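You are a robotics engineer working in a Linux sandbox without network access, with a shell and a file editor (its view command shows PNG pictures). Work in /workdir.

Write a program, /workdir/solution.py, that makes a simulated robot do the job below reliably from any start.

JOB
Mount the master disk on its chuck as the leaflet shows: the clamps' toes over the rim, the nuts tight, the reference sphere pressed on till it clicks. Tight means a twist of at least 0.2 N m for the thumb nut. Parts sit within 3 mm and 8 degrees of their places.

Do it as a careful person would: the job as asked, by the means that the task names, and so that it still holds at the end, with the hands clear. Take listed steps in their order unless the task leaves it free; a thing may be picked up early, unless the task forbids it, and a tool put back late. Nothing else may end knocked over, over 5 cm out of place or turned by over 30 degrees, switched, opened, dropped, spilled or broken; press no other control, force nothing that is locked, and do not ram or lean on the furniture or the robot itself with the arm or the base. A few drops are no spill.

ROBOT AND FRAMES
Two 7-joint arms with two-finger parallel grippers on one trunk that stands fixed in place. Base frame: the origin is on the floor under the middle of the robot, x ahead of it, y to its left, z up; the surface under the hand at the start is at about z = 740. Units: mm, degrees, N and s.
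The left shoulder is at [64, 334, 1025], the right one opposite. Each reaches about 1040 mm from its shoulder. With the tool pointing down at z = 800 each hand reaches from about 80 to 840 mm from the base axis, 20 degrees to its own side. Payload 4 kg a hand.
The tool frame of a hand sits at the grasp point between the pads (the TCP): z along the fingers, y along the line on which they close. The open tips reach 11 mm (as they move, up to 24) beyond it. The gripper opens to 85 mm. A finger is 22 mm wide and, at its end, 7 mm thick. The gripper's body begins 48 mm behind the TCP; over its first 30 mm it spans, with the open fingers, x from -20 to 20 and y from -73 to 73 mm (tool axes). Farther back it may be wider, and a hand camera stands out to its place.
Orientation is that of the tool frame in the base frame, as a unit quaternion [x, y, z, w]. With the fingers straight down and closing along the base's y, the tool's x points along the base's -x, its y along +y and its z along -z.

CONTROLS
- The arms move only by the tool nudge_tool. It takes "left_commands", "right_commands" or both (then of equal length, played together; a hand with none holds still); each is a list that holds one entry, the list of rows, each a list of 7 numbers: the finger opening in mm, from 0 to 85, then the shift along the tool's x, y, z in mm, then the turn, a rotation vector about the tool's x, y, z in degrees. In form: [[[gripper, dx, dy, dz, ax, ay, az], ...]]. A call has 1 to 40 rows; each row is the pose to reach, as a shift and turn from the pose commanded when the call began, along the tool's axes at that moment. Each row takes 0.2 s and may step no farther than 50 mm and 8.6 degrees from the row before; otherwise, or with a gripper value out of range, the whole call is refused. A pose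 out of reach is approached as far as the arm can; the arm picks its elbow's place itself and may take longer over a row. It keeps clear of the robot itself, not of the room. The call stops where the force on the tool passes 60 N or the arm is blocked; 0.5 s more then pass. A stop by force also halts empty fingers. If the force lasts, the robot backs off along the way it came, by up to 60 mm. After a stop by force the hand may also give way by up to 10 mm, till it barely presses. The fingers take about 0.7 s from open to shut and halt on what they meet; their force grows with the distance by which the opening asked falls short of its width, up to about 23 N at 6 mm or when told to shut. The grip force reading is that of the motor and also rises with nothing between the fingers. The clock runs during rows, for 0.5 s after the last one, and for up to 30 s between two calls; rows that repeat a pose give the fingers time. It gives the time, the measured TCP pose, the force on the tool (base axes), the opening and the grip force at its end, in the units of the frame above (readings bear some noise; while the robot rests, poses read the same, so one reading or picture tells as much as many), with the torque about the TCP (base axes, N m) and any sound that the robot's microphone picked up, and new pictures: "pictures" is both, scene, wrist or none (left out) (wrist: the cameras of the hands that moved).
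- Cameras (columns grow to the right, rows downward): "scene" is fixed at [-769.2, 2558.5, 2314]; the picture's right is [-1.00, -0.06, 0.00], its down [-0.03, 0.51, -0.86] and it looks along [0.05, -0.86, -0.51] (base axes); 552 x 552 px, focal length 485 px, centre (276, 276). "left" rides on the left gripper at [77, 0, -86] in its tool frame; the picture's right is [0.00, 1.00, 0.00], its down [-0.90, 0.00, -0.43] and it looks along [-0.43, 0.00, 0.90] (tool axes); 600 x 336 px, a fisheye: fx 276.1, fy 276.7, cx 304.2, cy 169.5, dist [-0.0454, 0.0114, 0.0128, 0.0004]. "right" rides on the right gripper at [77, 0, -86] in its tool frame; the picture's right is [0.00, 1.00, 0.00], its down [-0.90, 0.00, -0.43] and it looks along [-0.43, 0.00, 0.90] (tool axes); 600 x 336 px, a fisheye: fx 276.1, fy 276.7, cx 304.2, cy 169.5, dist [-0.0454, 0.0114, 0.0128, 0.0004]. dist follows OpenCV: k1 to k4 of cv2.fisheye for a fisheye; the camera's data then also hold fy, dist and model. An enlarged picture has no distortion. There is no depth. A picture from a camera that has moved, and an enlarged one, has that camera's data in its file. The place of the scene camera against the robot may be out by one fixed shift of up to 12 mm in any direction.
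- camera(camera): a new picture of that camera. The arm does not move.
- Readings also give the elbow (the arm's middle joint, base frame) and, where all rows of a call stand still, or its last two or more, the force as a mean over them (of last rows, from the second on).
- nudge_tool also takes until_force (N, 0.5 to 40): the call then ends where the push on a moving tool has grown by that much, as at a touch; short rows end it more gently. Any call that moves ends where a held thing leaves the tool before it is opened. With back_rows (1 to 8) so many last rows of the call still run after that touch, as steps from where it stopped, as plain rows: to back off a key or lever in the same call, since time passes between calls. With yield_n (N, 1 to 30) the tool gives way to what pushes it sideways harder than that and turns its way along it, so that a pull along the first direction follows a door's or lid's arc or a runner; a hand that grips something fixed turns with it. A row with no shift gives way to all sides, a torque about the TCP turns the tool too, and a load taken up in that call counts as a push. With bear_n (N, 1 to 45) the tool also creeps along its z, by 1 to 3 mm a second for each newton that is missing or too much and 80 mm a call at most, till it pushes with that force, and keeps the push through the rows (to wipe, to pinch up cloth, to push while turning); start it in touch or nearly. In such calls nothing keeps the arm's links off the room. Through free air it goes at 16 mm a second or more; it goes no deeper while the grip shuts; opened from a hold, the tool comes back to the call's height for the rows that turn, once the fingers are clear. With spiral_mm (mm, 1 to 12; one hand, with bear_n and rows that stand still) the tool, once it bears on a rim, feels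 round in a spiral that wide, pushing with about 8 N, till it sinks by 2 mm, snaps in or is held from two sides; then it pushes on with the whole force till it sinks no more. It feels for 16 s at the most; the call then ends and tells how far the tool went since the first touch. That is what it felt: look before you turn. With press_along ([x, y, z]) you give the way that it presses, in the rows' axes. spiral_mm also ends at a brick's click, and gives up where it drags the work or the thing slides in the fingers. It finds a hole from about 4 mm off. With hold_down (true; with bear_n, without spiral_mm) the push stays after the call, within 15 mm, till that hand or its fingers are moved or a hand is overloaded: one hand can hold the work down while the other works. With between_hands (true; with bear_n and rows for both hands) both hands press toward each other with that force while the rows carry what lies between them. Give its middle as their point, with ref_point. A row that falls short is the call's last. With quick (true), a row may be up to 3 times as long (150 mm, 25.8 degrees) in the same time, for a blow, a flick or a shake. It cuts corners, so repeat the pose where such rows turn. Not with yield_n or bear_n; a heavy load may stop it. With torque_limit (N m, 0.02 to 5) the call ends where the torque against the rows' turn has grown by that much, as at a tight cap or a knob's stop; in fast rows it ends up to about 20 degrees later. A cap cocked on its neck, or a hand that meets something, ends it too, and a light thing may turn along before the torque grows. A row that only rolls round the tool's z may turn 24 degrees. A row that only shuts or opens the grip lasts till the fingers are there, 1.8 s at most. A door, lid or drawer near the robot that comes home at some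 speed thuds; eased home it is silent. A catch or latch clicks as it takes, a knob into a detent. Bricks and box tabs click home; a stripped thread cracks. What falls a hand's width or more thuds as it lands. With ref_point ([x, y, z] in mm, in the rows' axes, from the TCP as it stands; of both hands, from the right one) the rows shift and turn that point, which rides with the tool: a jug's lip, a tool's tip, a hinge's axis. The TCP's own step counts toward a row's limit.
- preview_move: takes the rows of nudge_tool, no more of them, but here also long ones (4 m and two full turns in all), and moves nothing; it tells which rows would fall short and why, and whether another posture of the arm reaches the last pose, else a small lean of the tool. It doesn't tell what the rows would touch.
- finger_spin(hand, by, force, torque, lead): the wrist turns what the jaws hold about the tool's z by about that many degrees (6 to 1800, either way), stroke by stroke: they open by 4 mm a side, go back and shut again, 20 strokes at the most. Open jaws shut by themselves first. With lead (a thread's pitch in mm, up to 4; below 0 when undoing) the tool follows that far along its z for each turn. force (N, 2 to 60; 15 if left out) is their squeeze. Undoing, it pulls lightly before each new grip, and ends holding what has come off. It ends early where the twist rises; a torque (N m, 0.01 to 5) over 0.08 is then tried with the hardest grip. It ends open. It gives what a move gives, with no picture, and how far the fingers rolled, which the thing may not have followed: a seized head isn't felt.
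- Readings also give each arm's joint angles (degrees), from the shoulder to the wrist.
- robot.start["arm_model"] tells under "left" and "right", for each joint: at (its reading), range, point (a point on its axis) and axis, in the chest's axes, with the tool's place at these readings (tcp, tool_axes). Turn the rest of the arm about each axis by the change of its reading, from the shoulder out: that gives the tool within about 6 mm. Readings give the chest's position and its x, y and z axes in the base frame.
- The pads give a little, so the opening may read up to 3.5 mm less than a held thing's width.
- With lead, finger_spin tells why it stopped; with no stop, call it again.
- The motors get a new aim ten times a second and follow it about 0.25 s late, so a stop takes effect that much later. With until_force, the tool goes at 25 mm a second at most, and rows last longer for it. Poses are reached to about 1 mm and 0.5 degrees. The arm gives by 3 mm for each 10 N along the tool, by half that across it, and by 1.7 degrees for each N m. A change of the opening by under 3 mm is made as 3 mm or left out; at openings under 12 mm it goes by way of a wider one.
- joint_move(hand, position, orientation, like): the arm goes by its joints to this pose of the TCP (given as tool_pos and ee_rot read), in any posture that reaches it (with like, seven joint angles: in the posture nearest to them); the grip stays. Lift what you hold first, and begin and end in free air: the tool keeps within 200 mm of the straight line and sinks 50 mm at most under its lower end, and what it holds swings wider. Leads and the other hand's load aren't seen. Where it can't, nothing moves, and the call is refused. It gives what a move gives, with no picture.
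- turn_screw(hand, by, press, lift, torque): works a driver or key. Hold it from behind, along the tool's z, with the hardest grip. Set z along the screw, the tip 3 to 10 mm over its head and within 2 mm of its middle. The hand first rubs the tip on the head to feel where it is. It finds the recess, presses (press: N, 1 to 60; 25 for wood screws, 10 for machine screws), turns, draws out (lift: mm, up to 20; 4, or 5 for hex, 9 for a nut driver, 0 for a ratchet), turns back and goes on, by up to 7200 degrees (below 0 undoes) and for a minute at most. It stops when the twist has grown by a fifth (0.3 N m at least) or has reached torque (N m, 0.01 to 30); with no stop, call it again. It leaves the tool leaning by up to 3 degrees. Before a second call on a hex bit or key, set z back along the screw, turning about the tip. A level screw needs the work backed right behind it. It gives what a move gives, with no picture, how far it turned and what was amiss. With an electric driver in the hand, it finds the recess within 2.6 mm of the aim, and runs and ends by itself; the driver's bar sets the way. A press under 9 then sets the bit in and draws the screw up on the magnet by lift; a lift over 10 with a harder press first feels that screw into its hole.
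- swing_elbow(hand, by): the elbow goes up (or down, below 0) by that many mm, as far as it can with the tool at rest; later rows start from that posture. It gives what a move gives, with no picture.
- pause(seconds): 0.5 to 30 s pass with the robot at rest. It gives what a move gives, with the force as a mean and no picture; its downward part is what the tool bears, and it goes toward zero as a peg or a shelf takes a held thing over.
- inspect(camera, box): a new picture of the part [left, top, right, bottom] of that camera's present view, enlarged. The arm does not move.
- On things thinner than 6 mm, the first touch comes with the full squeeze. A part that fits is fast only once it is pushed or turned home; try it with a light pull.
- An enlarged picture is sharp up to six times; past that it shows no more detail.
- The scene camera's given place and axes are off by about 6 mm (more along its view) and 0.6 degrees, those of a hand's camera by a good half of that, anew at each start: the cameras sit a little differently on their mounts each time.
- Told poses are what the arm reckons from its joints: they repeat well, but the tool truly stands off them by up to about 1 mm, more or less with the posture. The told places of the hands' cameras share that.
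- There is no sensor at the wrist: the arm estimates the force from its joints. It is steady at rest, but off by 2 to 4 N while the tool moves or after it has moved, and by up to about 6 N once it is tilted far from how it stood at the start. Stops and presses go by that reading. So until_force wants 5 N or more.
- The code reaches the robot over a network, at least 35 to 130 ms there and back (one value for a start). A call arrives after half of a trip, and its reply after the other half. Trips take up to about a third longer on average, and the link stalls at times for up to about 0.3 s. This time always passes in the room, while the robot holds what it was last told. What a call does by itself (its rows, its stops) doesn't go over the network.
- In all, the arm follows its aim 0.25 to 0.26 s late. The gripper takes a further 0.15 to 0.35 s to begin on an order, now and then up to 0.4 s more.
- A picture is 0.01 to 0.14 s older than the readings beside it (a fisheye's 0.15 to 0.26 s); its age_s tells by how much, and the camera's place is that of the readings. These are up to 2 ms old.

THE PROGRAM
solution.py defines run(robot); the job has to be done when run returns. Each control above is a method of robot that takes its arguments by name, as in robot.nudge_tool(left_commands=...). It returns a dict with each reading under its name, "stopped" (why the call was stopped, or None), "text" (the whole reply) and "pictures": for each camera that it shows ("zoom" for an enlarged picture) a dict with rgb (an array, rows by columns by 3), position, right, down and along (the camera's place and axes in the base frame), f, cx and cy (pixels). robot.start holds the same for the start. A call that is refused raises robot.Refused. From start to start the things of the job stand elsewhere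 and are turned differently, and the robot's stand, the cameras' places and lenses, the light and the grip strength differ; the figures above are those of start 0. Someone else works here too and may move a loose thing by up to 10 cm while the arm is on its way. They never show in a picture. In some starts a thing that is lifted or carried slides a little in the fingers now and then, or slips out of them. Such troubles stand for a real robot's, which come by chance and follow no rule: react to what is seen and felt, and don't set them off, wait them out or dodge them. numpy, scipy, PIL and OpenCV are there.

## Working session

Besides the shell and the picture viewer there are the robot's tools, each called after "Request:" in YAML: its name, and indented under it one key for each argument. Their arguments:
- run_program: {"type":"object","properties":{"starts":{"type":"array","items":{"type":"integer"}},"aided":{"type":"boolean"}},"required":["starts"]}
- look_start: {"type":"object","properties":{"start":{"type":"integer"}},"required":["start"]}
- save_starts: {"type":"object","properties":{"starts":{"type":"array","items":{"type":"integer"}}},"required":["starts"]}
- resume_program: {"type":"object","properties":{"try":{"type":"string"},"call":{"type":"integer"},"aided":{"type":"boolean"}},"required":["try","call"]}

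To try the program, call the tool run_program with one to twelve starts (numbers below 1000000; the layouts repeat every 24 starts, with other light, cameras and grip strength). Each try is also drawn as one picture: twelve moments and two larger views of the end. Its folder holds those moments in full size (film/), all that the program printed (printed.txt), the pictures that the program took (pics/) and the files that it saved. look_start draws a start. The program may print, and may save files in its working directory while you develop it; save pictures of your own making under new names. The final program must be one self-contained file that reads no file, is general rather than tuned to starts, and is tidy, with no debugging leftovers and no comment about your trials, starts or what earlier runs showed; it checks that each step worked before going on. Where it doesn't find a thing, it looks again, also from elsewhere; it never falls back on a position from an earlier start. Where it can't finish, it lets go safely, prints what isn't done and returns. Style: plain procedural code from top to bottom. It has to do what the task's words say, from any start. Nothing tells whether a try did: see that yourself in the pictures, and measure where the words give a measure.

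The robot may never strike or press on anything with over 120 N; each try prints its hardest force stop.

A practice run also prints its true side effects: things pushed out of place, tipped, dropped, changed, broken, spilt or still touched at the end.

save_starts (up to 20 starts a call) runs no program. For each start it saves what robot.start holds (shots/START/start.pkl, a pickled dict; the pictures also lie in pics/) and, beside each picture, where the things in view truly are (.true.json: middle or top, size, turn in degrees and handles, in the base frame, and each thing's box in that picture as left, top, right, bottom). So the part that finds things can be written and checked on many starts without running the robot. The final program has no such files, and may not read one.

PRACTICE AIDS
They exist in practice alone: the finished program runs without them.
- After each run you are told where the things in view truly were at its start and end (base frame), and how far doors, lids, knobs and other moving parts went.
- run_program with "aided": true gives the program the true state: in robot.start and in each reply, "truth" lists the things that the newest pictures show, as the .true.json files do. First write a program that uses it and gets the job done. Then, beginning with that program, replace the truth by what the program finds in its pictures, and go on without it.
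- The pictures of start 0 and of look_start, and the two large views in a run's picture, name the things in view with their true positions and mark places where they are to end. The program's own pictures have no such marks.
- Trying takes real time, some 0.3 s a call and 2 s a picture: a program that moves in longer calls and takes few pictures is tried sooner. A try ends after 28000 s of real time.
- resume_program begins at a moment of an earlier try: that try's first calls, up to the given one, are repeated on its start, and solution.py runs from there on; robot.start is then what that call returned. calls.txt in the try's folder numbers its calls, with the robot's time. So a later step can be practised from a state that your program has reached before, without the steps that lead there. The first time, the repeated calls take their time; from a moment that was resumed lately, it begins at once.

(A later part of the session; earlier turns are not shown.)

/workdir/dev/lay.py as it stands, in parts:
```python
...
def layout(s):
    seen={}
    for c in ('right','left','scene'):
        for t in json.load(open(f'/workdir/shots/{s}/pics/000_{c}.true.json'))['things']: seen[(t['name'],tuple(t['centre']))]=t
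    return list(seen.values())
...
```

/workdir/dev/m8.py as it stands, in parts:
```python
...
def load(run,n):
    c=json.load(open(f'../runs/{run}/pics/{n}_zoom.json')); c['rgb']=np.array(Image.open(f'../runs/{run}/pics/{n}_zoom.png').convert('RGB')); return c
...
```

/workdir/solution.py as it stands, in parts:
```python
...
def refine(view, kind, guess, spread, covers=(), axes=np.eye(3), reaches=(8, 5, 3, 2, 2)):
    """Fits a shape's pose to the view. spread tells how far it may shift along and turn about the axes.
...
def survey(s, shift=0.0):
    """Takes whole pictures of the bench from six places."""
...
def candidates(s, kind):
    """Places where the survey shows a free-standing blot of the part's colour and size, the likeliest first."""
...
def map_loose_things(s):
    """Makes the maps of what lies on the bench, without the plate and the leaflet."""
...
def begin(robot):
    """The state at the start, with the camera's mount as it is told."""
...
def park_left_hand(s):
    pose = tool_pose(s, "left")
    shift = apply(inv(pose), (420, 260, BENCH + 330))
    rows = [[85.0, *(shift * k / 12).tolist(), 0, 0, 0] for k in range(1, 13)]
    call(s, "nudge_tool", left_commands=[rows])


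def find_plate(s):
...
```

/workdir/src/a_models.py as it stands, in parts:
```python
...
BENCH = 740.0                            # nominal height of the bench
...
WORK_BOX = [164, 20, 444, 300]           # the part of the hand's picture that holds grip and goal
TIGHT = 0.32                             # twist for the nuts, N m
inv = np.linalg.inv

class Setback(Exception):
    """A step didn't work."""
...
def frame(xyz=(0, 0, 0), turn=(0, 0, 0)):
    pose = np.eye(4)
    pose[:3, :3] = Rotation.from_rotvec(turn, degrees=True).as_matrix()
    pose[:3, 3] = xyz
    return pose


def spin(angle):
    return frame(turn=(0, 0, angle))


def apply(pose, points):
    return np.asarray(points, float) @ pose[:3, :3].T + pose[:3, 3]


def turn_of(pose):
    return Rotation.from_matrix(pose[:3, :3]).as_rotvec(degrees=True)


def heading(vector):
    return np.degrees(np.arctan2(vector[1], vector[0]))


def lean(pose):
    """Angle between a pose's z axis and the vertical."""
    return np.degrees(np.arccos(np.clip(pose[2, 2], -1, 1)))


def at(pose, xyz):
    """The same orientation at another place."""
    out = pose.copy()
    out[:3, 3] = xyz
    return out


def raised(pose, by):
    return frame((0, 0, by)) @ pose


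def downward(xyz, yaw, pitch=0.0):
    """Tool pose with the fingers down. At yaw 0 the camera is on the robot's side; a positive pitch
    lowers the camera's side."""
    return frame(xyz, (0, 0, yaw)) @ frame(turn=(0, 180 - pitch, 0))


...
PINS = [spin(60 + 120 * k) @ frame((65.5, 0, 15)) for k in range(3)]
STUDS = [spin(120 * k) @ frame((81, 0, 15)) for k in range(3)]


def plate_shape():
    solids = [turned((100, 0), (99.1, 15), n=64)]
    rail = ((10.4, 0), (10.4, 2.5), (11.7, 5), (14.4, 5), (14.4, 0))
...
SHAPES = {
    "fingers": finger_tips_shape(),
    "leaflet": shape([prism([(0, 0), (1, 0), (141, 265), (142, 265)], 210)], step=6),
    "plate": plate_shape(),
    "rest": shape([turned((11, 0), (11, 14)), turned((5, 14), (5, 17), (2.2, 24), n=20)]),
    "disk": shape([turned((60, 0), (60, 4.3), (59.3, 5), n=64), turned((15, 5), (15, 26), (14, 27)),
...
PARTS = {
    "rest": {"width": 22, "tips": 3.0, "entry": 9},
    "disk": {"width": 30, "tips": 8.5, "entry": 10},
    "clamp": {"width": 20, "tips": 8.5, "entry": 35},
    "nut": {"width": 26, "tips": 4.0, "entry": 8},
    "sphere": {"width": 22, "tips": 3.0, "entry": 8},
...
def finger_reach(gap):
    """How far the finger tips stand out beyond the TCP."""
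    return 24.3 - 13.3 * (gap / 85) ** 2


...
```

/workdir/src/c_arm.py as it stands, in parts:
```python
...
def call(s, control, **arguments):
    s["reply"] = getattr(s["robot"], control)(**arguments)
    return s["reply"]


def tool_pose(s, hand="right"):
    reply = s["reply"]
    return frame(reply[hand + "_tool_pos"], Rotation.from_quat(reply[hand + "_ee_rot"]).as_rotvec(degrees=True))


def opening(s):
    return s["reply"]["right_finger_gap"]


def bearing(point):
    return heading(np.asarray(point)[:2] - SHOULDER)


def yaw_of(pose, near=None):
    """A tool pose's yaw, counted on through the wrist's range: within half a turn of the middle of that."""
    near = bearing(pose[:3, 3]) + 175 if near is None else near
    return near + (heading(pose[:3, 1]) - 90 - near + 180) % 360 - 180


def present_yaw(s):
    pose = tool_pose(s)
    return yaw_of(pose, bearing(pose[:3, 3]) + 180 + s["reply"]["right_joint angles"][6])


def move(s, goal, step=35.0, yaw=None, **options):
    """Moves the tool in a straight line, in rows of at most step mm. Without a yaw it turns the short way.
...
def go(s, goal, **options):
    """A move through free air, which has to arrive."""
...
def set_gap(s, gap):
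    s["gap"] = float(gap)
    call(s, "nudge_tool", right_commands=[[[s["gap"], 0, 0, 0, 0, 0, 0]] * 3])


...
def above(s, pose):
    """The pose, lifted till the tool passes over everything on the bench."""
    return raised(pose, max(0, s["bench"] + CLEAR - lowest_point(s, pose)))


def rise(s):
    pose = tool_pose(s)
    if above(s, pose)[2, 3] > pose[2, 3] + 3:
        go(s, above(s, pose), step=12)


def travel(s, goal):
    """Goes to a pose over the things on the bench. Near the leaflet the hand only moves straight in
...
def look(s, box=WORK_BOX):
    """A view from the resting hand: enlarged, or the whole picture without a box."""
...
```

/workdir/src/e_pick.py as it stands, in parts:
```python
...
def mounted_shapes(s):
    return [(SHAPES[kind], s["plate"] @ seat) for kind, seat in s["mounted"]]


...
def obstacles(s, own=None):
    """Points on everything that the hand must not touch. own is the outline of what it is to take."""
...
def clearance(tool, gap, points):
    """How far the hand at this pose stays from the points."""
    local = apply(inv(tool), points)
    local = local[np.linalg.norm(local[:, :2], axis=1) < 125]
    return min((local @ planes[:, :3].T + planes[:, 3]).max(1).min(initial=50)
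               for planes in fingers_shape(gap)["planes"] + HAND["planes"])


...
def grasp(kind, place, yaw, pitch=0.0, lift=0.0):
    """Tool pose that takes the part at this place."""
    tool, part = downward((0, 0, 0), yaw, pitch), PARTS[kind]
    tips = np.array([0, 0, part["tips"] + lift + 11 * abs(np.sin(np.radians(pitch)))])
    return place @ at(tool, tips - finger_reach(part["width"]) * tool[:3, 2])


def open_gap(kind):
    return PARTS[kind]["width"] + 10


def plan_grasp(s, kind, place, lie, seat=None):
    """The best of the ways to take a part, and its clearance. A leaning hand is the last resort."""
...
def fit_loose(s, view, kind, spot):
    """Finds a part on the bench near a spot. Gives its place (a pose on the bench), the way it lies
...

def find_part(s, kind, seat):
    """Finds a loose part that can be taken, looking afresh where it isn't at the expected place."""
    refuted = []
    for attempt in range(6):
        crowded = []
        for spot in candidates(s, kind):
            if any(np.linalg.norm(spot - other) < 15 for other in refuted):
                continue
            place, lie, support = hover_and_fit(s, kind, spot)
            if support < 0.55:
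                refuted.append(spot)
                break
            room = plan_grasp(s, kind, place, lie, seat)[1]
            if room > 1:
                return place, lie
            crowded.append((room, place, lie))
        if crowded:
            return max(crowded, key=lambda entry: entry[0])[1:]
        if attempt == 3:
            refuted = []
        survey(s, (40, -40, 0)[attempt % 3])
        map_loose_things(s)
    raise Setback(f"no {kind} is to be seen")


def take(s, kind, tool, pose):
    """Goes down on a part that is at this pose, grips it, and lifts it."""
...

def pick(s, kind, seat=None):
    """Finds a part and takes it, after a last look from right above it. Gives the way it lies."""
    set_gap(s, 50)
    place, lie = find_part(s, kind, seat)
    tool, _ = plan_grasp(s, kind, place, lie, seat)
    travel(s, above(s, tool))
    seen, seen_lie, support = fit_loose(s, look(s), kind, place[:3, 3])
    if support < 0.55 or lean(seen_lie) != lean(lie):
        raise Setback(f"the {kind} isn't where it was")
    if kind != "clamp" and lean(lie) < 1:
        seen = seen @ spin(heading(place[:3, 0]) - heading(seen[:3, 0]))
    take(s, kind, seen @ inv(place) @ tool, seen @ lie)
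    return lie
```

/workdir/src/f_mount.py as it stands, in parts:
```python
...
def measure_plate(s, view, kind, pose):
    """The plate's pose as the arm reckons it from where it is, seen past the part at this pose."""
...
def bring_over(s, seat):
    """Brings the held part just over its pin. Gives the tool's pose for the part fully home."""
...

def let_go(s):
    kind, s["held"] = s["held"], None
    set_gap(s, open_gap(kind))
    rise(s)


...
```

```bash
cd /workdir; python3 - <<'E'
import re
def sub(f,a,b):
    t=open(f).read(); assert t.count(a)==1,(f,a,t.count(a)); open(f,'w').write(t.replace(a,b))
sub('src/a_models.py','''TIGHT = 0.32                             # twist for the nuts, N m
''','''TIGHT, PROOF = 0.3, 0.25                 # twists that tighten a nut and that prove it tight, N m
''')
sub('src/a_models.py','''STUDS = [spin(120 * k) @ frame((81, 0, 15)) for k in range(3)]
''','''STUDS = [spin(120 * k) @ frame((81, 0, 15)) for k in range(3)]
# The leaflet's steps: each part with its seat in the plate's frame.
STEPS = [*(("rest", pin) for pin in PINS), ("disk", frame((0, 0, 29))), *(("clamp", stud) for stud in STUDS),
         *(("nut", raised(stud, 27)) for stud in STUDS), ("sphere", frame((0, 0, 56)))]
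''')
sub('src/c_arm.py','''    s["reply"] = getattr(s["robot"], control)(**arguments)
    return s["reply"]
''','''    try:
        s["reply"] = getattr(s["robot"], control)(**arguments)
    except s["robot"].Refused as refusal:
        raise Setback(f"a call was refused: {refusal}") from refusal
    return s["reply"]
''')
t=open('src/e_pick.py').read()
t=t[:t.index('def pick(')]
t+='''def pick(s, kind, place, lie, tool):
    """Takes a part with the tool at this pose, after a last look from close by."""
    travel(s, above(s, tool))
    seen, seen_lie, support = fit_loose(s, look(s), kind, place[:3, 3])
    if support < 0.55 or lean(seen_lie) != lean(lie):
        raise Setback(f"the {kind} isn't where it was")
    if kind != "clamp" and lean(lie) < 1:
        seen = seen @ spin(heading(place[:3, 0]) - heading(seen[:3, 0]))
    take(s, kind, seen @ inv(place) @ tool, seen @ lie)


def slanted_grasp(kind, place):
    """Tool pose that takes a lying part so that a swing of the wrist stands it up."""
    tool = downward((0, 0, 0), 180, 45)
    return place @ at(tool, np.array([2.2, 0, 9.0]) - finger_reach(PARTS[kind]["width"]) * tool[:3, 2])


def free_place(s, lie):
    """The place on the bench that leaves most room to set the held part down and to take it again."""
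    kind, points = s["held"], obstacles(s)
    tree, options = KDTree(points[:, :2]), []
    for spot in [(x, y) for x in range(420, 621, 40) for y in range(-680, -239, 40)]:
        room = tree.query(spot)[0]
        if room < 40:
            continue
        place = frame((*spot, s["bench"]), (0, 0, bearing(spot) - 90))
        tools = [place @ lie @ inv(s["grip"])] + [slanted_grasp(kind, place)] * (lean(lie) > 1)
        score = min(min(clearance(tool, 50, points), 30) for tool in tools) + min(room, 90) / 3
        options.append((score - np.linalg.norm(np.subtract(spot, (500, -540))) / 20, place))
    if not options:
        raise Setback("there is no free place on the bench")
    return max(options, key=lambda option: option[0])[1]


def let_go(s):
    kind, s["held"] = s["held"], None
    set_gap(s, open_gap(kind))
    rise(s)


def set_down(s, lie):
    """Sets the held part down at a free place, in the given way. Gives the place."""
    place = free_place(s, lie)
    goal = place @ lie @ inv(s["grip"])
    travel(s, raised(goal, 12))
    move(s, raised(goal, -3), step=1.5, until_force=6)
    let_go(s)
    return place


def fetch(s, kind, seat):
    """Ends with a part held upright from above. One that lies, or that the hand can only reach
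    leaning, is first moved to a free place and stood up there."""
    known = None
    for _ in range(6):
        set_gap(s, 50)
        place, lie = find_part(s, kind, seat, known)
        slanted = slanted_grasp(kind, place)
        points = obstacles(s, apply(place @ lie, SHAPES[kind]["edges"][:, :3]))
        if lean(lie) > 1 and abs(yaw_of(slanted) - bearing(place[:3, 3]) - 90) < 25 and \\
                400 < place[0, 3] < 640 and clearance(slanted, 50, points) > 8:
            pick(s, kind, place, lie, slanted)
            known = set_down(s, np.eye(4))[:2, 3]
            continue
        tool, _ = plan_grasp(s, kind, place, lie, seat)
        pick(s, kind, place, lie, tool)
        if lean(inv(place @ lie) @ tool) > 170:
            return
        known = set_down(s, lie)[:2, 3]
    raise Setback(f"the {kind} can't be taken upright")


'''
t=t.replace('''def find_part(s, kind, seat):''','''def find_part(s, kind, seat, known=None):''')
t=t.replace('''        for spot in candidates(s, kind):
''','''        for spot in [known] * (known is not None) + candidates(s, kind):
''')
open('src/e_pick.py','w').write(t)

t=open('src/f_mount.py').read()
t=t[:t.index('def let_go')]
t+='''def lower_on(s, seat):
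    """Lowers the held part on to its seat and lets go of it."""
    for attempt in range(4):
        goal = bring_over(s, seat)
        move(s, raised(goal, -4), step=2, until_force=10)
        if attempt and (tool_pose(s) - goal)[2, 3] > 2:
            call(s, "nudge_tool", right_commands=[[[s["gap"], 0, 0, 0, 0, 0, 0]] * 2], bear_n=10, spiral_mm=3)
            move(s, at(tool_pose(s), (*tool_pose(s)[:2, 3], goal[2, 3] - 4)), step=2, until_force=10)
        if (tool_pose(s) - goal)[2, 3] < 2:
            return let_go(s)
    raise Setback(f"the {s['held']} doesn't go home")


def bears_twist(s):
    """Grips the nut afresh and tries whether it stands the proof twist."""
    set_gap(s, 0)
    rows = [[0.0, 0, 0, 0, 0, 0, angle] for angle in range(1, 21)]
    stopped = call(s, "nudge_tool", right_commands=[rows], torque_limit=PROOF)["stopped"]
    set_gap(s, open_gap("nut"))
    return "torque grew" in (stopped or "")


def screw_on(s, seat):
    """Sets the held nut on its stud and spins it down till it is tight."""
    goal = bring_over(s, seat)
    move(s, goal, step=1, until_force=6)
    for _ in range(7):
        stopped = call(s, "finger_spin", hand="right", by=1800, lead=1, torque=TIGHT, force=15)["stopped"]
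        s["gap"] = opening(s)
        if stopped and bears_twist(s):
            return let_go(s)
    let_go(s)
    raise Setback("the nut doesn't come tight")


def press_on(s, seat):
    """Presses the held sphere on to the hub till it clicks."""
    for _ in range(4):
        goal = bring_over(s, seat)
        move(s, raised(goal, -4), step=1.5, until_force=10)
        clicked = "click" in s["reply"]["text"]
        if not clicked:
            move(s, raised(goal, -14), step=1, until_force=25)
            clicked = "click" in s["reply"]["text"]
        if clicked:
            return let_go(s)
    raise Setback("the sphere doesn't click")


def is_seated(s, kind, seat):
    """Looks whether a part sits on its seat."""
    view = look(s)
    target = measure_plate(s, view, kind, s["plate"] @ seat) @ seat
    covers = [(SHAPES["plate"], s["plate"]), *mounted_shapes(s)]
    pose, support = refine(view, kind, target, (1, 1, 1.5, 1, 1, 3 if kind == "clamp" else 0.01), covers)
    off = inv(target) @ pose
    return support > 0.5 and np.linalg.norm(off[:3, 3]) < 1.8 and np.linalg.norm(turn_of(off)) < 5


'''
open('src/f_mount.py','w').write(t)
open('src/g_run.py','w').write('''# ---------------------------------------------------------------- the job

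def free_hand(s):
    """Sets down what the hand still holds, and lifts the hand."""
    if s["held"] and opening(s) > 10:
        rise(s)
        set_down(s, np.eye(4))
    s["held"] = None
    set_gap(s, 50)
    rise(s)


def mount(s, kind, seat):
    """Mounts one part and checks it, with fresh looks after each setback."""
    for attempt in range(6):
        try:
            if attempt:
                free_hand(s)
                survey(s)
                map_loose_things(s)
            fetch(s, kind, seat)
            {"nut": screw_on, "sphere": press_on}.get(kind, lower_on)(s, seat)
            if not is_seated(s, kind, seat):
                raise Setback(f"the {kind} doesn't sit on its seat")
            s["mounted"].append((kind, seat))
            return
        except Setback as setback:
            trouble = setback
    raise trouble


def run(robot):
    s = begin(robot)
    try:
        park_left_hand(s)
        find_plate(s)
        for kind, seat in STEPS:
            mount(s, kind, seat)
        print("The master disk is mounted.")
    except Setback as setback:
        print(f"Stopped, as {setback}. Not done:", ", ".join(kind for kind, _ in STEPS[len(s["mounted"]):]))
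    try:
        free_hand(s)
        travel(s, downward((430, -540, BENCH + 330), 0))
    except Setback as setback:
        print(f"The hand isn't back, as {setback}.")
''')
E
cat > src/t_dev.py <<'E'


import pickle,time,sys,zlib
LOG=[]; CK={}; OUT=open('log.txt','w')
def fmt(a): return ' '.join(str(np.round(x,2).tolist() if isinstance(x,(np.ndarray,np.floating,float)) else x) for x in a)
def P(*a): OUT.write(fmt(a)+'\n'); OUT.flush()
def Q(*a): P(*a); print(fmt(a)[:170])
def dev(robot):
    class R:
        start=robot.start; Refused=robot.Refused
        def __getattr__(self,n):
            def f(**k):
                o=getattr(robot,n)(**k); CK['n']=CK.get('n',0)+1
                if o.get('truth'): CK['truth']=o['truth']
                extra={a:b for a,b in o.items() if not a.startswith(('left','right','chest','stopped')) and a not in('clock','text','pictures','truth') and b}
                if o.get('stopped') or extra or n=='finger_spin' or 'spiral_mm' in k or CK.get('all'):
                    P('  #',CK['n'],n,(o.get('stopped') or '').split(';')[0].replace('stopped in ','').replace('(right hand)','')[:150],extra or '','pos',o.get('right_tool_pos'),'F',o.get('right_force'),'gap',o.get('right_finger_gap'))
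                return o
            return f
    G=globals()
    def wrap(name,after=None,before=None):
        f0=G[name]
        def f(*a,**k):
            if before: before(*a,**k)
            try: r=f0(*a,**k)
            except Setback as e:
                if not getattr(e,'seen',0): Q('  !',CK['n'],name,e); e.seen=1
                raise
            if after: after(r,*a,**k)
            return r
        G[name]=f
    def lk(v,s,box=WORK_BOX):
        v['id']=len(LOG); v['fits']=[]
        LOG.append({k:v[k] for k in v if k!='covers'}|dict(gap=opening(s),call=CK['n'],truth=CK.get('truth'),held=s['held'],grip=s['grip'],mounted=list(s['mounted']),plate=s['plate']))
    wrap('look',lk)
    def rf(r,view,kind,guess,*a,**k):
        if 'fits' in view: view['fits'].append((kind,r[0],r[1],guess))
    wrap('refine',rf)
    def sup(v,kind): return max([f[2] for f in v['fits'] if f[0]==kind],default=0.)
    wrap('fit_loose',lambda r,s,v,kind,spot,*a,**k: P(' v',v['id'],'loose',kind,None if r[0] is None else r[0][:3,3],None if r[0] is None else (turn_of(r[0]).round().tolist(),round(lean(r[1]))),r[2]))
    wrap('measure_grip',lambda r,s,v: P(' v',v['id'],'grip',s['grip'][:3,3],'was',LOG[v['id']]['grip'][:3,3],'tilt',s['grip'][:2,2]*57.3,sup(v,s['held']),'gap',opening(s)))
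    wrap('measure_plate',lambda r,s,v,*a: P(' v',v['id'],'plate',None if r is None else (r-s['plate'])[:3,3],sup(v,'plate')))
    wrap('bring_over',lambda r,s,seat: P(' goal',r[:3,3],'off',(tool_pose(s)-r)[:3,3],'call',CK['n']))
    def st(r,s,kind,seat):
        v=LOG[-1]; f=v['fits'][-1]; o=inv(f[3])@f[1]; (P if r else Q)(' v',v['id'],'seated',kind,r,o[:3,3],turn_of(o),f[2],'call',CK['n'],'t',s['reply']['clock'])
    wrap('is_seated',st)
    wrap('survey',lambda r,s,shift=0: P(' survey',shift,'call',CK['n']))
    wrap('set_down',lambda r,s,*a: P(' set down',r[:3,3],'call',CK['n']))
    wrap('take',lambda r,s,kind,tool,pose: P(' took',kind,'pitch',180-lean(tool),'gap',opening(s),'call',CK['n']))
    g0=G['go']
    def go_(s,goal,**k):
        a=tool_pose(s); j=s['reply']['right_joint angles']
        try: g0(s,goal,**k)
        except Setback as e:
            P('  go from',a[:3,3],j,'to',goal[:3,3],'yaw',yaw_of(goal),k,'lean',lean(goal),'got',tool_pose(s)[:3,3],present_yaw(s),s['reply']['right_joint angles']); raise
    G['go']=go_
    def ck(s,kind,seat):
        CK['s']=s; P(kind.upper(),len(s['mounted']),'call',CK.get('n',0))
        d={k:v for k,v in s.items() if k not in('robot','survey','reply')}
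        d['maps']={k:(v*255).astype(np.uint8) for k,v in s['maps'].items()}
        open(f"ck_{CK.get('n',0)}.z",'wb').write(zlib.compress(pickle.dumps(d),1))
    wrap('mount',before=ck)
    wrap('begin',lambda r,robot: CK.update(s=r))
    for n in('fetch','lower_on','screw_on','press_on','find_plate','free_hand','pick','find_part'): wrap(n)
    return R()
def dump():
    s=CK['s']
    for v in LOG:
        for k in [k for k in v if isinstance(k,tuple)]: del v[k]
        v['rgb']=cv2.imencode('.jpg',v['rgb'],[cv2.IMWRITE_JPEG_QUALITY,97,cv2.IMWRITE_JPEG_SAMPLING_FACTOR,cv2.IMWRITE_JPEG_SAMPLING_FACTOR_444])[1]
    pickle.dump(dict(log=LOG,**{k:s.get(k) for k in('mount','plate','leaflet','bench')}),open('log.pkl','wb'))
def restore(robot,path):
    s=pickle.loads(zlib.decompress(open(path,'rb').read())); s['maps']={k:(v/255.).astype(np.float32) for k,v in s['maps'].items()}
    s['robot']=robot; s['reply']=robot.start; CK['n']=int(path.split('_')[-1][:-2]); CK['s']=s
    return s
real_run=run
def run(robot):
    try:
        if RESUME:
            s=restore(dev(robot),RESUME)
            if 'experiment' in globals(): return experiment(s)
            for kind,seat in STEPS[len(s['mounted']):]: mount(s,kind,seat)
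        else: real_run(dev(robot))
    finally: dump()
E
cat > b.sh <<'E'
#!/bin/bash
# b.sh [run call [experiment file]]
cd /workdir
cat src/[a-r]_*.py src/t_dev.py > solution.py
if [ -n "$1" ]; then echo "RESUME='/workdir/runs/$1/ck_$2.z'" >> solution.py; else echo "RESUME=None" >> solution.py; fi
[ -n "$3" ] && cat $3 >> solution.py
python3 -m py_compile solution.py
E
chmod +x b.sh; ./b.sh; grep -n "^def mount\|\bmount\b" solution.py | head -20
```

```text
340:# The state s holds the robot, its last reply, the camera's mount and what is known of the parts.
461:    return dict(picture, tool=tool, eye=tool @ s["mount"], covers=[(fingers_shape(round(opening(s))), tool)])
467:    eye = pose @ s["mount"] @ frame(turn=(13, 0, 0))
514:        view["eye"] = view["tool"] @ s["mount"]
561:        view["eye"] = view["tool"] @ s["mount"]
588:    """Looks at the plate from all round, and solves for its pose and the camera's true mount, from
610:        mount, *arm_errors = [frame(part[:3], part[3:]) for part in x[4:].reshape(-1, 6)]
611:        return frame(x[:3]) @ first @ spin(x[3]), mount @ s["mount"], arm_errors
614:        plate, mount, arm_errors = unpack(x)
615:        return np.concatenate([misfit(dict(view, eye=view["tool"] @ off @ mount), plate @ like, matches)
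617:                              [misfit(dict(view, eye=mount), np.eye(4), matches) for view, matches in fingers])
625:    s["plate"], s["mount"], _ = unpack(x)
631:    """The state at the start, with the camera's mount as it is told."""
636:    s["mount"] = inv(tool_pose(s)) @ frame(told["position"], axes.as_rotvec(degrees=True))
661:def mounted_shapes(s):
987:def mount(s, kind, seat):
1012:            mount(s, kind, seat)
1082:    wrap('mount',before=ck)
1091:    pickle.dump(dict(log=LOG,**{k:s.get(k) for k in('mount','plate','leaflet','bench')}),open('log.pkl','wb'))
1102:            for kind,seat in STEPS[len(s['mounted']):]: mount(s,kind,seat)
```

```bash
cd /workdir; sed -i 's/^def mount(s/def mount_part(s/; s/            mount(s, kind, seat)/            mount_part(s, kind, seat)/' src/g_run.py; sed -i "s/wrap('mount',/wrap('mount_part',/; s/: mount(s,kind,seat)/: mount_part(s,kind,seat)/" src/t_dev.py; ./b.sh
```

```text
(no output)
```

Request:
run_program:
  starts: [4,1]
  aided: true

```text
start 4: the program crashed; ended at 1069 s after 346 calls; force stops 0; side effects: dc sphere is still touched; picture: runs/019_start4/film.png
truly, at the start (base frame, mm): chuck plate middle [674.0, -412.0, 765.0], turned -82.0 degrees; disk rest middle [518.0, -185.0, 752.0], turned 46.0 degrees; disk rest middle [472.0, -257.0, 752.0], turned -103.0 degrees; disk rest middle [570.0, -238.0, 752.0], turned 94.0 degrees; master disk middle [715.0, -175.0, 765.0], turned 176.0 degrees; toe clamp middle [445.0, -366.0, 753.0], turned 157.0 degrees; toe clamp middle [526.0, -281.0, 753.0], turned -76.0 degrees; toe clamp middle [689.0, -603.0, 753.0], turned 144.0 degrees; thumb nut middle [549.0, -614.0, 747.0], turned -124.0 degrees; thumb nut middle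 [661.0, -676.0, 747.0], turned -75.0 degrees; thumb nut middle [409.0, -603.0, 747.0], turned -43.0 degrees; reference sphere middle [407.0, -488.0, 750.0], turned 121.0 degrees; slotted holder middle [550.0, -50.0, 757.0], turned -90.0 degrees; gold flat middle [598.0, 35.0, 768.0], turned -90.0 degrees; blue lens middle [636.0, 35.0, 768.0], turned -90.0 degrees; slotted holder middle [620.0, -50.0, 757.0], turned -90.0 degrees
truly, at the end (base frame, mm): chuck plate middle [674.0, -412.0, 765.0], turned -82.0 degrees; disk rest middle [699.0, -351.0, 768.0], turned 24.0 degrees; disk rest middle [714.0, -464.0, 768.0], turned -134.0 degrees; disk rest middle [609.0, -421.0, 768.0], turned 75.0 degrees; master disk middle [674.0, -412.0, 787.0], turned 129.0 degrees; toe clamp middle [630.0, -354.0, 769.0], turned 128.0 degrees; toe clamp middle [746.0, -403.0, 769.0], turned 8.0 degrees; toe clamp middle [646.0, -479.0, 769.0], turned -112.0 degrees; thumb nut middle [643.0, -487.0, 790.0], turned -130.0 degrees; thumb nut middle [624.0, -348.0, 790.0], turned -72.0 degrees; thumb nut middle [754.0, -401.0, 790.0], turned -31.0 degrees; reference sphere middle [407.0, -488.0, 825.0], turned 118.0 degrees; breadboard middle [655.0, 235.0, 752.0], turned -90.0 degrees; gold flat middle [598.0, 35.0, 768.0], turned -90.0 degrees; disk pad middle [668.0, -175.0, 744.0], turned 97.0 degrees; blue lens middle [636.0, 35.0, 768.0], turned -90.0 degrees
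  ! 143 pick the clamp isn't where it was
Traceback (most recent call last):
  File "solution.py", line 1103, in run
    else: real_run(dev(robot))
          ~~~~~~~~^^^^^^^^^^^^
  File "solution.py", line 1012, in run
    mount_part(s, kind, seat)
    ~~~~~~~~~~^^^^^^^^^^^^^^^
  File "solution.py", line 1045, in f
    try: r=f0(*a,**k)
           ~~^^^^^^^^
  File "solution.py", line 995, in mount_part
    fetch(s, kind, seat)
    ~~~~~^^^^^^^^^^^^^^^
  File "solution.py", line 1045, in f
    try: r=f0(*a,**k)
           ~~^^^^^^^^
  File "solution.py", line 863, in fetch
    known = set_down(s, lie)[:2, 3]
            ~~~~~~~~^^^^^^^^
  File "solution.py", line 1045, in f
    try: r=f0(*a,**k)
           ~~^^^^^^^^
  File "solution.py", line 837, in set_down
    place = free_place(s, lie)
  File "solution.py", line 821, in free_place
    tools = [place @ lie @ inv(s["grip"])] + [slanted_grasp(kind, place)] * (lean(lie) > 1)
                                             ~~~~~~~~~~~~~~~~~~~~~~~~~~~~~^~~~~~~~~~~~~~~~~
TypeError: can't multiply sequence by non-int of type 'numpy.bool'

start 1: the program ran to its end; ended at 736 s after 369 calls; force stops 0; side effects: none; picture: runs/019_start1/film.png
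truly, at the start (base frame, mm): chuck plate middle [598.0, -443.0, 765.0], turned -87.0 degrees; disk rest middle [485.0, -199.0, 752.0], turned -75.0 degrees; disk rest middle [417.0, -294.0, 752.0], turned 115.0 degrees; disk rest middle [405.0, -217.0, 752.0], turned -95.0 degrees; master disk middle [584.0, -227.0, 765.0], turned 85.0 degrees; toe clamp middle [455.0, -629.0, 753.0], turned -32.0 degrees; toe clamp middle [390.0, -389.0, 753.0], turned -106.0 degrees; toe clamp middle [600.0, -587.0, 753.0], turned -127.0 degrees; thumb nut middle [356.0, -559.0, 747.0], turned 107.0 degrees; thumb nut middle [660.0, -668.0, 747.0], turned -15.0 degrees; thumb nut middle [737.0, -653.0, 747.0], turned 74.0 degrees; reference sphere middle [433.0, -463.0, 750.0], turned -63.0 degrees; gold flat middle [548.0, -15.0, 768.0], turned -90.0 degrees; slotted holder middle [500.0, -100.0, 757.0], turned -90.0 degrees; blue lens middle [586.0, -15.0, 768.0], turned -90.0 degrees; slotted holder middle [570.0, -100.0, 757.0], turned -90.0 degrees
truly, at the end (base frame, mm): chuck plate middle [598.0, -443.0, 765.0], turned -87.0 degrees; disk rest middle [532.0, -448.0, 768.0], turned -169.0 degrees; disk rest middle [634.0, -498.0, 768.0], turned 89.0 degrees; disk rest middle [627.0, -385.0, 768.0], turned -120.0 degrees; master disk middle [598.0, -443.0, 787.0], turned 74.0 degrees; toe clamp middle [670.0, -439.0, 769.0], turned 3.0 degrees; toe clamp middle [557.0, -383.0, 769.0], turned 123.0 degrees; toe clamp middle [566.0, -508.0, 769.0], turned -117.0 degrees; thumb nut middle [679.0, -438.0, 790.0], turned 121.0 degrees; thumb nut middle [660.0, -668.0, 747.0], turned -15.0 degrees; thumb nut middle [737.0, -653.0, 747.0], turned 74.0 degrees; reference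 sphere middle [433.0, -463.0, 750.0], turned -63.0 degrees; breadboard middle [605.0, 185.0, 752.0], turned -90.0 degrees; gold flat middle [548.0, -15.0, 768.0], turned -90.0 degrees; blue lens middle [586.0, -15.0, 768.0], turned -90.0 degrees
  ! 252 find_part a move didn't arrive: out of reach
  ! 275 find_part a move didn't arrive: out of reach
  ! 298 find_part a move didn't arrive: out of reach
  ! 321 find_part a move didn't arrive: out of reach
  ! 344 find_part a move didn't arrive: out of reach
  ! 367 find_part a move didn't arrive: out of reach
Stopped, as a move didn't arrive: out of reach. Not done: nut, nut, sphere
```

```bash
cd /workdir; sed -i 's/\[slanted_grasp(kind, place)\] \* (lean(lie) > 1)/([slanted_grasp(kind, place)] if lean(lie) > 1 else [])/' src/e_pick.py; grep -A40 '^NUT 7' runs/019_start1/log.txt | cut -c1-330 | head -32; echo; grep -A70 '^NUT 7' runs/019_start4/log.txt | cut -c1-230; ls runs/019_start4
```

```text
NUT 7 call 220
 v 41 loose nut [355.33, -559.15, 740.38] ([0.0, -0.0, 0.0], 0) 0.64
 v 42 loose nut [355.29, -558.94, 740.37] ([0.0, -0.0, -0.0], 0) 0.62
 took nut pitch 0.0 gap 25.5 call 233
 v 43 grip [-2.52, 0.04, 30.33] was [0.54, 0.0, 27.43] tilt [1.28, 0.25] 0.74 gap 25.5
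 v 43 plate [-0.24, -0.01, -0.09] 0.86
 goal [677.27, -440.48, 812.68] off [-0.47, -0.02, 10.52] call 238
  # 239 nudge_tool row 11 : the force on the tool changed by as much as was asked  pos [677.9, -439.8, 817.1] F [0.5, 0.0, -0.3] gap 25.2
  # 240 finger_spin  {'fingers rolled': 770.0, 'strokes': 5} pos [678.4, -438.9, 813.9] F [0.3, -1.2, 0.1] gap 38.0
  # 241 finger_spin  {'fingers rolled': 900.0, 'strokes': 6} pos [678.7, -439.1, 809.8] F [0.4, -0.3, -0.3] gap 38.0
  # 242 finger_spin the twist at the wrist rose to the torque asked for {'fingers rolled': 502.0, 'strokes': 5} pos [678.8, -438.4, 807.4] F [1.3, -0.6, 0.2] gap 38.0
  # 244 nudge_tool row 3 : the torque grew by the amount asked  pos [678.8, -438.3, 807.5] F [1.4, -0.4, 0.2] gap 25.2
 v 44 plate [-0.06, 0.21, -0.19] 0.92
 v 44 seated nut True [-0.12, -0.05, 0.22] [0.21, -0.05, 0.0] 0.81 call 249 t 576.7
NUT 8 call 249
  go from [678.7, -438.1, 836.1] [-0.3, 55.3, 22.1, 59.2, -18.4, 69.1, -84.7] to [738.0, -654.0, 834.1] yaw 24.6 {'yaw': np.float64(24.60268669351217)} lean 180.0 got [726.8, -617.7, 834.3] 32.88 [-22.9, 79.7, 28.1, 1.3, -27.7, 99.0, -123.6]
  ! 252 find_part a move didn't arrive: out of reach
 survey 0 call 272
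  go from [409.9, -329.5, 1050.5] [29.9, 6.6, 34.1, 99.6, -3.8, 75.1, -154.5] to [738.0, -654.0, 834.1] yaw 24.6 {'yaw': np.float64(24.60268669351217)} lean 180.0 got [719.7, -635.7, 846.5] 24.6 [-24.0, 78.0, 30.5, 3.4, -30.1, 98.4, -129.7]
  ! 275 find_part a move didn't arrive: out of reach
 survey 0 call 295
  go from [410.2, -330.0, 1050.1] [30.9, 6.6, 35.4, 99.8, -4.0, 74.9, -154.0] to [736.0, -654.0, 834.1] yaw 24.54 {'yaw': np.float64(24.53665493812838)} lean 180.0 got [718.5, -636.5, 843.3] 24.49 [-24.4, 78.6, 31.3, 2.2, -31.0, 99.0, -130.0]
  ! 298 find_part a move didn't arrive: out of reach
 survey 0 call 318
  go from [409.5, -329.7, 1050.0] [32.2, 6.4, 36.9, 100.1, -4.2, 74.7, -153.9] to [736.0, -654.0, 834.1] yaw 24.54 {'yaw': np.float64(24.53665493812838)} lean 180.0 got [718.0, -637.1, 843.5] 24.37 [-24.6, 79.0, 32.4, 1.2, -32.1, 99.6, -130.3]
  ! 321 find_part a move didn't arrive: out of reach
 survey 0 call 341
  go from [409.6, -329.4, 1049.9] [33.5, 6.6, 38.2, 100.1, -4.3, 74.8, -153.7] to [736.0, -654.0, 834.1] yaw 24.54 {'yaw': np.float64(24.53665493812838)} lean 180.0 got [717.7, -638.7, 845.4] 24.24 [-24.7, 78.8, 33.4, 1.3, -33.2, 99.6, -130.2]
  ! 344 find_part a move didn't arrive: out of reach
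 survey 0 call 364
  go from [410.1, -330.5, 1050.5] [31.5, 6.9, 36.3, 99.5, -4.2, 75.3, -153.6] to [736.0, -654.0, 834.1] yaw 24.54 {'yaw': np.float64(24.53665493812838)} lean 180.0 got [719.7, -636.7, 845.8] 24.48 [-24.6, 78.8, 30.4, 1.3, -30.3, 99.4, -130.3]
  ! 367 find_part a move didn't arrive: out of reach

NUT 7 call 241
 v 47 loose nut [407.95, -603.34, 739.89] ([-0.0, 0.0, 0.0], 0) 0.72
 v 48 loose nut [408.13, -603.23, 739.9] ([0.0, 0.0, 0.0], 0) 0.72
 took nut pitch 0.01 gap 25.6 call 255
 v 49 grip [0.47, 0.05, 27.61] was [0.66, 0.0, 27.6] tilt [0.13, 0.01] 0.75 gap 25.6
 v 49 plate [-0.3, -0.23, -0.07] 0.93
 goal [754.59, -401.1, 809.46] off [-0.49, -0.0, 11.14] call 260
  # 261 nudge_tool row 10 : the force on the tool changed by as much as was asked  pos [754.2, -401.2, 816.1] F [1.4, -0.1, 1.5] gap 25.6
  # 262 finger_spin  {'fingers rolled': 760.0, 'strokes': 5} pos [754.7, -401.2, 814.0] F [-0.8, -0.1, 0.1] gap 38.4
  # 263 finger_spin  {'fingers rolled': 900.0, 'strokes': 6} pos [754.6, -401.0, 813.7] F [-0.6, 1.2, 0.2] gap 38.4
  # 264 finger_spin the twist at the wrist rose to the torque asked for {'fingers rolled': 502.0, 'strokes': 5} pos [754.3, -400.6, 812.4] F [-0.8, -0.4, -0.7] gap 38.4
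  # 266 nudge_tool row 3 : the torque grew by the amount asked  pos [754.4, -400.6, 812.5] F [-0.9, 0.7, -0.1] gap 25.2
 v 50 plate [-0.17, 0.15, -0.08] 0.88
 v 50 seated nut True [-0.0, -0.06, 0.16] [0.08, -0.02, 0.0] 0.85 call 271 t 598.0
NUT 8 call 271
 v 51 loose nut [660.69, -675.94, 739.9] ([0.0, -0.0, -0.0], 0) 0.77
 v 52 loose nut [660.84, -676.03, 739.91] ([0.0, -0.0, -0.0], 0) 0.77
 took nut pitch 0.01 gap 26.0 call 284
 v 53 grip [0.33, -0.05, 27.91] was [-0.26, 0.0, 27.89] tilt [0.19, 0.09] 0.76 gap 26.0
 v 53 plate [-0.21, -0.13, -0.04] 0.8
 goal [624.75, -347.6, 809.77] off [0.55, -0.7, 10.23] call 291
  # 292 nudge_tool row 9 : the force on the tool changed by as much as was asked  pos [624.6, -347.7, 816.9] F [0.0, 0.6, 0.9] gap 25.6
  # 293 finger_spin  {'fingers rolled': 780.0, 'strokes': 5} pos [624.2, -347.9, 814.6] F [-0.3, -0.3, -0.2] gap 38.4
  # 294 finger_spin  {'fingers rolled': 720.0, 'strokes': 5} pos [624.8, -348.2, 813.3] F [0.9, -0.4, -1.0] gap 38.4
  # 295 finger_spin the twist at the wrist rose to the torque asked for {'fingers rolled': 656.0, 'strokes': 6} pos [624.5, -347.4, 812.4] F [-0.3, 0.6, -1.6] gap 38.4
  # 297 nudge_tool row 3 : the torque grew by the amount asked  pos [624.5, -347.3, 812.5] F [-0.8, -0.1, -1.5] gap 25.2
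 v 54 plate [-0.12, -0.0, 0.01] 0.94
 v 54 seated nut True [-0.05, -0.06, 0.45] [-0.25, -0.23, -0.0] 0.85 call 302 t 820.0
NUT 9 call 302
 v 55 loose nut [548.12, -614.75, 739.91] ([-0.0, 0.0, -0.0], 0) 0.78
 v 56 loose nut [548.01, -614.49, 739.9] ([0.0, 0.0, -0.0], 0) 0.74
 took nut pitch 0.0 gap 26.0 call 315
 v 57 grip [0.25, -0.01, 27.11] was [0.91, 0.0, 27.1] tilt [0.13, 0.07] 0.73 gap 26.0
 v 57 plate [-0.28, 0.11, -0.08] 0.77
 goal [643.29, -486.57, 808.94] off [0.31, -0.13, 10.76] call 321
  # 322 nudge_tool row 9 : the force on the tool changed by as much as was asked  pos [642.8, -486.6, 815.9] F [-0.1, -0.7, 0.7] gap 25.6
  # 323 finger_spin  {'fingers rolled': 780.0, 'strokes': 5} pos [642.9, -486.8, 813.8] F [0.1, -1.0, 0.2] gap 38.8
  # 324 finger_spin  {'fingers rolled': 720.0, 'strokes': 5} pos [643.3, -486.8, 812.0] F [0.9, 1.0, -2.0] gap 38.4
  # 325 finger_spin the twist at the wrist rose to the torque asked for {'fingers rolled': 682.0, 'strokes': 6} pos [642.8, -486.7, 809.1] F [-0.4, 0.7, -1.3] gap 38.4
  # 327 nudge_tool row 3 : the torque grew by the amount asked  pos [642.8, -486.7, 809.0] F [0.1, 1.6, -1.3] gap 25.2
 v 58 plate [-0.31, 0.16, 0.05] 0.77
 v 58 seated nut True [0.12, -0.05, -0.16] [0.0, 0.11, -0.0] 0.81 call 332 t 1040.2
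SPHERE 10 call 332
 v 59 loose sphere [413.02, -499.39, 739.85] ([-0.0, 0.0, 121.0], 100) 0.84
 v 60 loose sphere [413.11, -498.5, 739.86] ([-0.0, 0.0, 121.0], 100) 0.72
 took sphere pitch 0.02 gap 21.6 call 346
calls.txt
ck_107.z
ck_133.z
ck_190.z
ck_214.z
ck_241.z
ck_271.z
ck_302.z
ck_32.z
ck_332.z
ck_57.z
ck_81.z
film
film.png
log.pkl
log.txt
pics
printed.txt
solution.py
```

```bash
cd /workdir; cat dev/lay.py | head -30; ls shots | head -50 | tr '\n' ' '; python3 - <<'E'
import pickle,numpy as np,glob,json
np.set_printoptions(precision=1,suppress=True,linewidth=200)
st=pickle.load(open('shots/0/start.pkl','rb'))
m=st['arm_model']
print(m.keys())
r=m['right']
print(r if not isinstance(r,dict) else {k:(v if k!='joints' else '') for k,v in r.items()})
if isinstance(r,dict) and 'joints' in r:
    for j in r['joints']: print(j)
E
```

```text
import json,numpy as np,cv2
from PIL import Image
def layout(s):
    seen={}
    for c in ('right','left','scene'):
        for t in json.load(open(f'/workdir/shots/{s}/pics/000_{c}.true.json'))['things']: seen[(t['name'],tuple(t['centre']))]=t
    return list(seen.values())
if __name__=='__main__':
  ims=[]
  col={'chuck plate':(150,150,150),'disk rest':(0,0,0),'master disk':(220,170,0),'toe clamp':(0,0,255),'thumb nut':(230,120,0),'reference sphere':(255,0,0),'leaflet':(0,160,0)}
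  for s in range(24):
    T=layout(s); im=np.full((300,330,3),255,np.uint8); k=0.36
    uv=lambda p:(int((20-p[1])*k),int((1060-p[0])*k))
    lf=[t for t in T if t['name']=='leaflet']
    for t in T:
        c=np.array(t['centre'][:2]); a=np.radians(t['yaw']); R=np.array([[np.cos(a),-np.sin(a)],[np.sin(a),np.cos(a)]]); h=np.array(t['size'][:2])/2
        cc=col.get(t['name'],(160,0,160))
        if t['name'] in('chuck plate','disk rest','master disk','thumb nut'): cv2.circle(im,uv(c),int(h[0]*k+.5),cc,1 if h[0]>20 else -1)
        else:
            if t['name']=='reference sphere': h=np.array([19,11])
            cv2.polylines(im,[np.array([uv(c+R@(h*q)) for q in((1,1),(1,-1),(-1,-1),(-1,1))])],True,cc,1)
    cv2.putText(im,str(s),(3,20),0,.7,(0,0,0),1); im[-1]=0; im[:,-1]=0; ims.append(im)
    print(s,len([t for t in T if t['name'] in col]),[(t['centre'],t['size'],t['yaw']) for t in lf])
  Image.fromarray(np.vstack([np.hstack(ims[i:i+6]) for i in range(0,24,6)])).save('/workdir/pics/m0.png')
0 1 10 11 12 13 14 15 16 17 18 19 2 20 21 22 23 3 4 5 6 7 8 9 dict_keys(['left', 'right'])
{'at': [-7.7, 16.42, 30.07, 80.49, -8.17, 85.27, -142.59], 'range': [[-175.0, 175.0], [-126.0, 126.0], [-175.0, 175.0], [2.0, 145.0], [-175.0, 175.0], [-117.0, 117.0], [-175.0, 175.0]], 'point': [[60.0, -330.0, -128.4], [59.3, -335.3, 0.0], [117.3, -349.6, 201.8], [180.0, -352.5, 402.7], [348.8, -473.7, 384.6], [432.7, -537.7, 375.8], [432.8, -537.5, 208.3]], 'axis': [[0.0, 0.0, 1.0], [0.1339, 0.991, 0.0], [-0.2801, 0.0378, -0.9592], [0.5922, 0.7933, -0.1416], [-0.7915, 0.6056, 0.0827], [0.6077, 0.7942, 0.0], [0.0001, -0.0002, 1.0]], 'slides': [False, False, False, False, False, False, False], 'tcp': [432.8, -537.5, 66.3], 'tool_axes': [[-1.0, 0.0002, 0.0001], [0.0002, 1.0, 0.0002], [-0.0001,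 0.0002, -1.0]]}
```

```bash
cd /workdir; python3 - <<'E'
import sys; sys.path.insert(0,'dev')
from lay import layout
import numpy as np
S=np.array([60,-332])
for s in range(24):
    T=layout(s)
    p=[t for t in T if t['name']=='chuck plate'][0]
    c=np.array(p['centre'][:2]); 
    st=[np.linalg.norm(c+81*np.array([np.cos(a),np.sin(a)])-S) for a in np.radians(p['yaw']+90+np.arange(3)*120)]
    far=sorted([(round(np.linalg.norm(np.array(t['centre'][:2])-S)),t['name'].split()[-1]) for t in T if t['name'] in('disk rest','master disk','toe clamp','thumb nut','reference sphere')])
    print(s,c,p['yaw'],'stud',round(max(st)),'far',[f for f in far if f[0]>690],'near',far[0])
E
```

```text
0 [ 731. -366.] 96.0 stud 725 far [(722, 'nut'), (737, 'nut'), (748, 'disk')] near (412, 'rest')
1 [ 598. -443.] -87.0 stud 628 far [(749, 'nut')] near (335, 'clamp')
2 [ 659. -351.] -90.0 stud 680 far [(699, 'disk'), (845, 'clamp')] near (376, 'clamp')
3 [ 601. -420.] -83.0 stud 626 far [] near (269, 'rest')
4 [ 674. -412.] -82.0 stud 698 far [(692, 'nut')] near (380, 'sphere')
5 [ 617. -385.] -82.0 stud 639 far [(693, 'nut'), (817, 'clamp')] near (349, 'rest')
6 [ 727. -364.] -93.0 stud 749 far [(721, 'nut'), (757, 'rest'), (766, 'clamp'), (795, 'nut')] near (503, 'clamp')
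7 [ 643. -365.] -97.0 stud 665 far [] near (287, 'rest')
8 [ 666. -357.] -88.0 stud 687 far [(732, 'sphere'), (741, 'nut')] near (396, 'rest')
9 [ 655. -430.] -90.0 stud 683 far [(693, 'nut'), (696, 'clamp'), (715, 'nut'), (753, 'nut')] near (377, 'clamp')
10 [ 611. -482.] -93.0 stud 650 far [] near (300, 'rest')
11 [ 716. -411.] -90.0 stud 741 far [(774, 'clamp'), (841, 'nut'), (864, 'sphere')] near (405, 'rest')
12 [ 597. -465.] -1.0 stud 631 far [] near (284, 'rest')
13 [ 585. -384.] -90.0 stud 608 far [(692, 'clamp')] near (346, 'rest')
14 [ 668. -444.] -75.0 stud 692 far [(743, 'nut'), (795, 'nut')] near (383, 'rest')
15 [ 617. -383.] -79.0 stud 638 far [(732, 'clamp')] near (294, 'nut')
16 [ 736. -405.] -178.0 stud 745 far [(720, 'disk'), (765, 'sphere')] near (472, 'clamp')
17 [ 657. -443.] -91.0 stud 687 far [(710, 'nut'), (719, 'clamp')] near (382, 'rest')
18 [ 605. -378.] -91.0 stud 628 far [] near (274, 'rest')
19 [ 585. -388.] -108.0 stud 607 far [(708, 'nut'), (730, 'clamp')] near (344, 'rest')
20 [ 728. -373.] -89.0 stud 750 far [(700, 'clamp'), (708, 'disk'), (770, 'nut')] near (435, 'rest')
21 [ 652. -392.] -87.0 stud 675 far [] near (333, 'clamp')
22 [ 645. -445.] -88.0 stud 675 far [(692, 'disk'), (778, 'sphere')] near (402, 'nut')
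23 [ 616. -383.] -91.0 stud 639 far [(699, 'clamp'), (818, 'sphere')] near (362, 'rest')
```

```bash
cd /workdir; cat > dev/x1.py <<'E'
def experiment(s):
    kind,seat=STEPS[7]
    set_gap(s,50)
    place,lie=find_part(s,kind,seat)
    tool=grasp(kind,place,bearing(place[:3,3])+180-heading(place[:3,0]),-8)
    pick(s,kind,place,lie,tool)
    def hp(s,seat):
        tool = seat @ inv(s["grip"])
        return seat @ spin(bearing(seat[:3, 3]) + 180 - yaw_of(tool)) @ inv(s["grip"])
    globals()['holding_pose']=hp
    goal=bring_over(s,seat)
    move(s, goal, step=1, until_force=6)
    for i in range(5):
        o=call(s, "finger_spin", hand="right", by=1800, lead=1, torque=TIGHT, force=15); s['gap']=opening(s)
        t=[x for x in s['robot'].camera(camera='right')['truth'] if 'nut' in x['name'] and x['centre'][2]>770]
        Q(o['stopped'],o['fingers rolled'],(tool_pose(s)-goal)[:3,3],lean(tool_pose(s)),[(x['centre'],x['yaw'],x['tilt']) for x in t])
        if o['stopped']: break
    Q('proof',bears_twist(s)); let_go(s); Q(is_seated(s,kind,seat))
    # push the plate
    set_gap(s,0)
    p=s['plate'][:3,3]
    travel(s,downward(p+(-125,0,30),20))
    CK['all']=1
    for f in (10,20,30):
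        r=move(s,downward(p+(-100,0,30),20),step=2,until_force=f); Q('push',f,bool(r),(tool_pose(s)[:3,3]-p),s['reply']['right_force'])
        go(s,downward(p+(-125,0,30),20))
    rise(s)
E
./b.sh 019_start4 241 dev/x1.py
```

```text
(no output)
```

Request:
resume_program:
  try: "019_start4"
  call: 241
  aided: true

```text
start 4: the program ran to its end; ended at 564 s after 43 calls; force stops 0; side effects: none; picture: runs/020_start4/film.png
truly, at the start (base frame, mm): chuck plate middle [674.0, -412.0, 765.0], turned -82.0 degrees; disk rest middle [518.0, -185.0, 752.0], turned 46.0 degrees; disk rest middle [472.0, -257.0, 752.0], turned -103.0 degrees; disk rest middle [570.0, -238.0, 752.0], turned 94.0 degrees; master disk middle [715.0, -175.0, 765.0], turned 176.0 degrees; toe clamp middle [445.0, -366.0, 753.0], turned 157.0 degrees; toe clamp middle [526.0, -281.0, 753.0], turned -76.0 degrees; toe clamp middle [689.0, -603.0, 753.0], turned 144.0 degrees; thumb nut middle [549.0, -614.0, 747.0], turned -124.0 degrees; thumb nut middle [661.0, -676.0, 747.0], turned -75.0 degrees; thumb nut middle [409.0, -603.0, 747.0], turned -43.0 degrees; reference sphere middle [407.0, -488.0, 750.0], turned 121.0 degrees; slotted holder middle [550.0, -50.0, 757.0], turned -90.0 degrees; gold flat middle [598.0, 35.0, 768.0], turned -90.0 degrees; blue lens middle [636.0, 35.0, 768.0], turned -90.0 degrees; slotted holder middle [620.0, -50.0, 757.0], turned -90.0 degrees
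truly, at the end (base frame, mm): chuck plate middle [674.0, -412.0, 765.0], turned -82.0 degrees; disk rest middle [699.0, -351.0, 768.0], turned 24.0 degrees; disk rest middle [714.0, -464.0, 768.0], turned -134.0 degrees; disk rest middle [609.0, -421.0, 768.0], turned 75.0 degrees; master disk middle [674.0, -412.0, 787.0], turned 129.0 degrees; toe clamp middle [630.0, -354.0, 769.0], turned 128.0 degrees; toe clamp middle [746.0, -403.0, 769.0], turned 8.0 degrees; toe clamp middle [646.0, -479.0, 769.0], turned -112.0 degrees; thumb nut middle [549.0, -614.0, 747.0], turned -124.0 degrees; thumb nut middle [661.0, -676.0, 747.0], turned -75.0 degrees; thumb nut middle [754.0, -401.0, 793.0], turned 82.0 degrees; reference sphere middle [407.0, -488.0, 750.0], turned 121.0 degrees; disk pad middle [668.0, -175.0, 744.0], turned 97.0 degrees; leaflet middle [919.0, -400.0, 873.0], turned -90.0 degrees; slotted holder middle [550.0, -50.0, 757.0], turned -90.0 degrees; slotted holder middle [620.0, -50.0, 757.0], turned -90.0 degrees
None 900.0 [1.73, 0.27, 8.3] 172.13 [([754.0, -401.0, 794.0], 159.0, 0)]
the grip shut on nothing 424.0 [0.13, -0.13, 15.5] 171.96 [([754.0, -401.0, 793.0], 81.0, 0)]
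proof False
True
push 10 True [-111.27, -0.56, 30.48] [-1.7, -1.3, -1.0]
push 20 True [-111.37, -0.46, 29.08] [-2.9, 1.4, 0.4]
push 30 False [-110.87, 0.54, 30.48] [-18.8, 1.2, 7.6]
```

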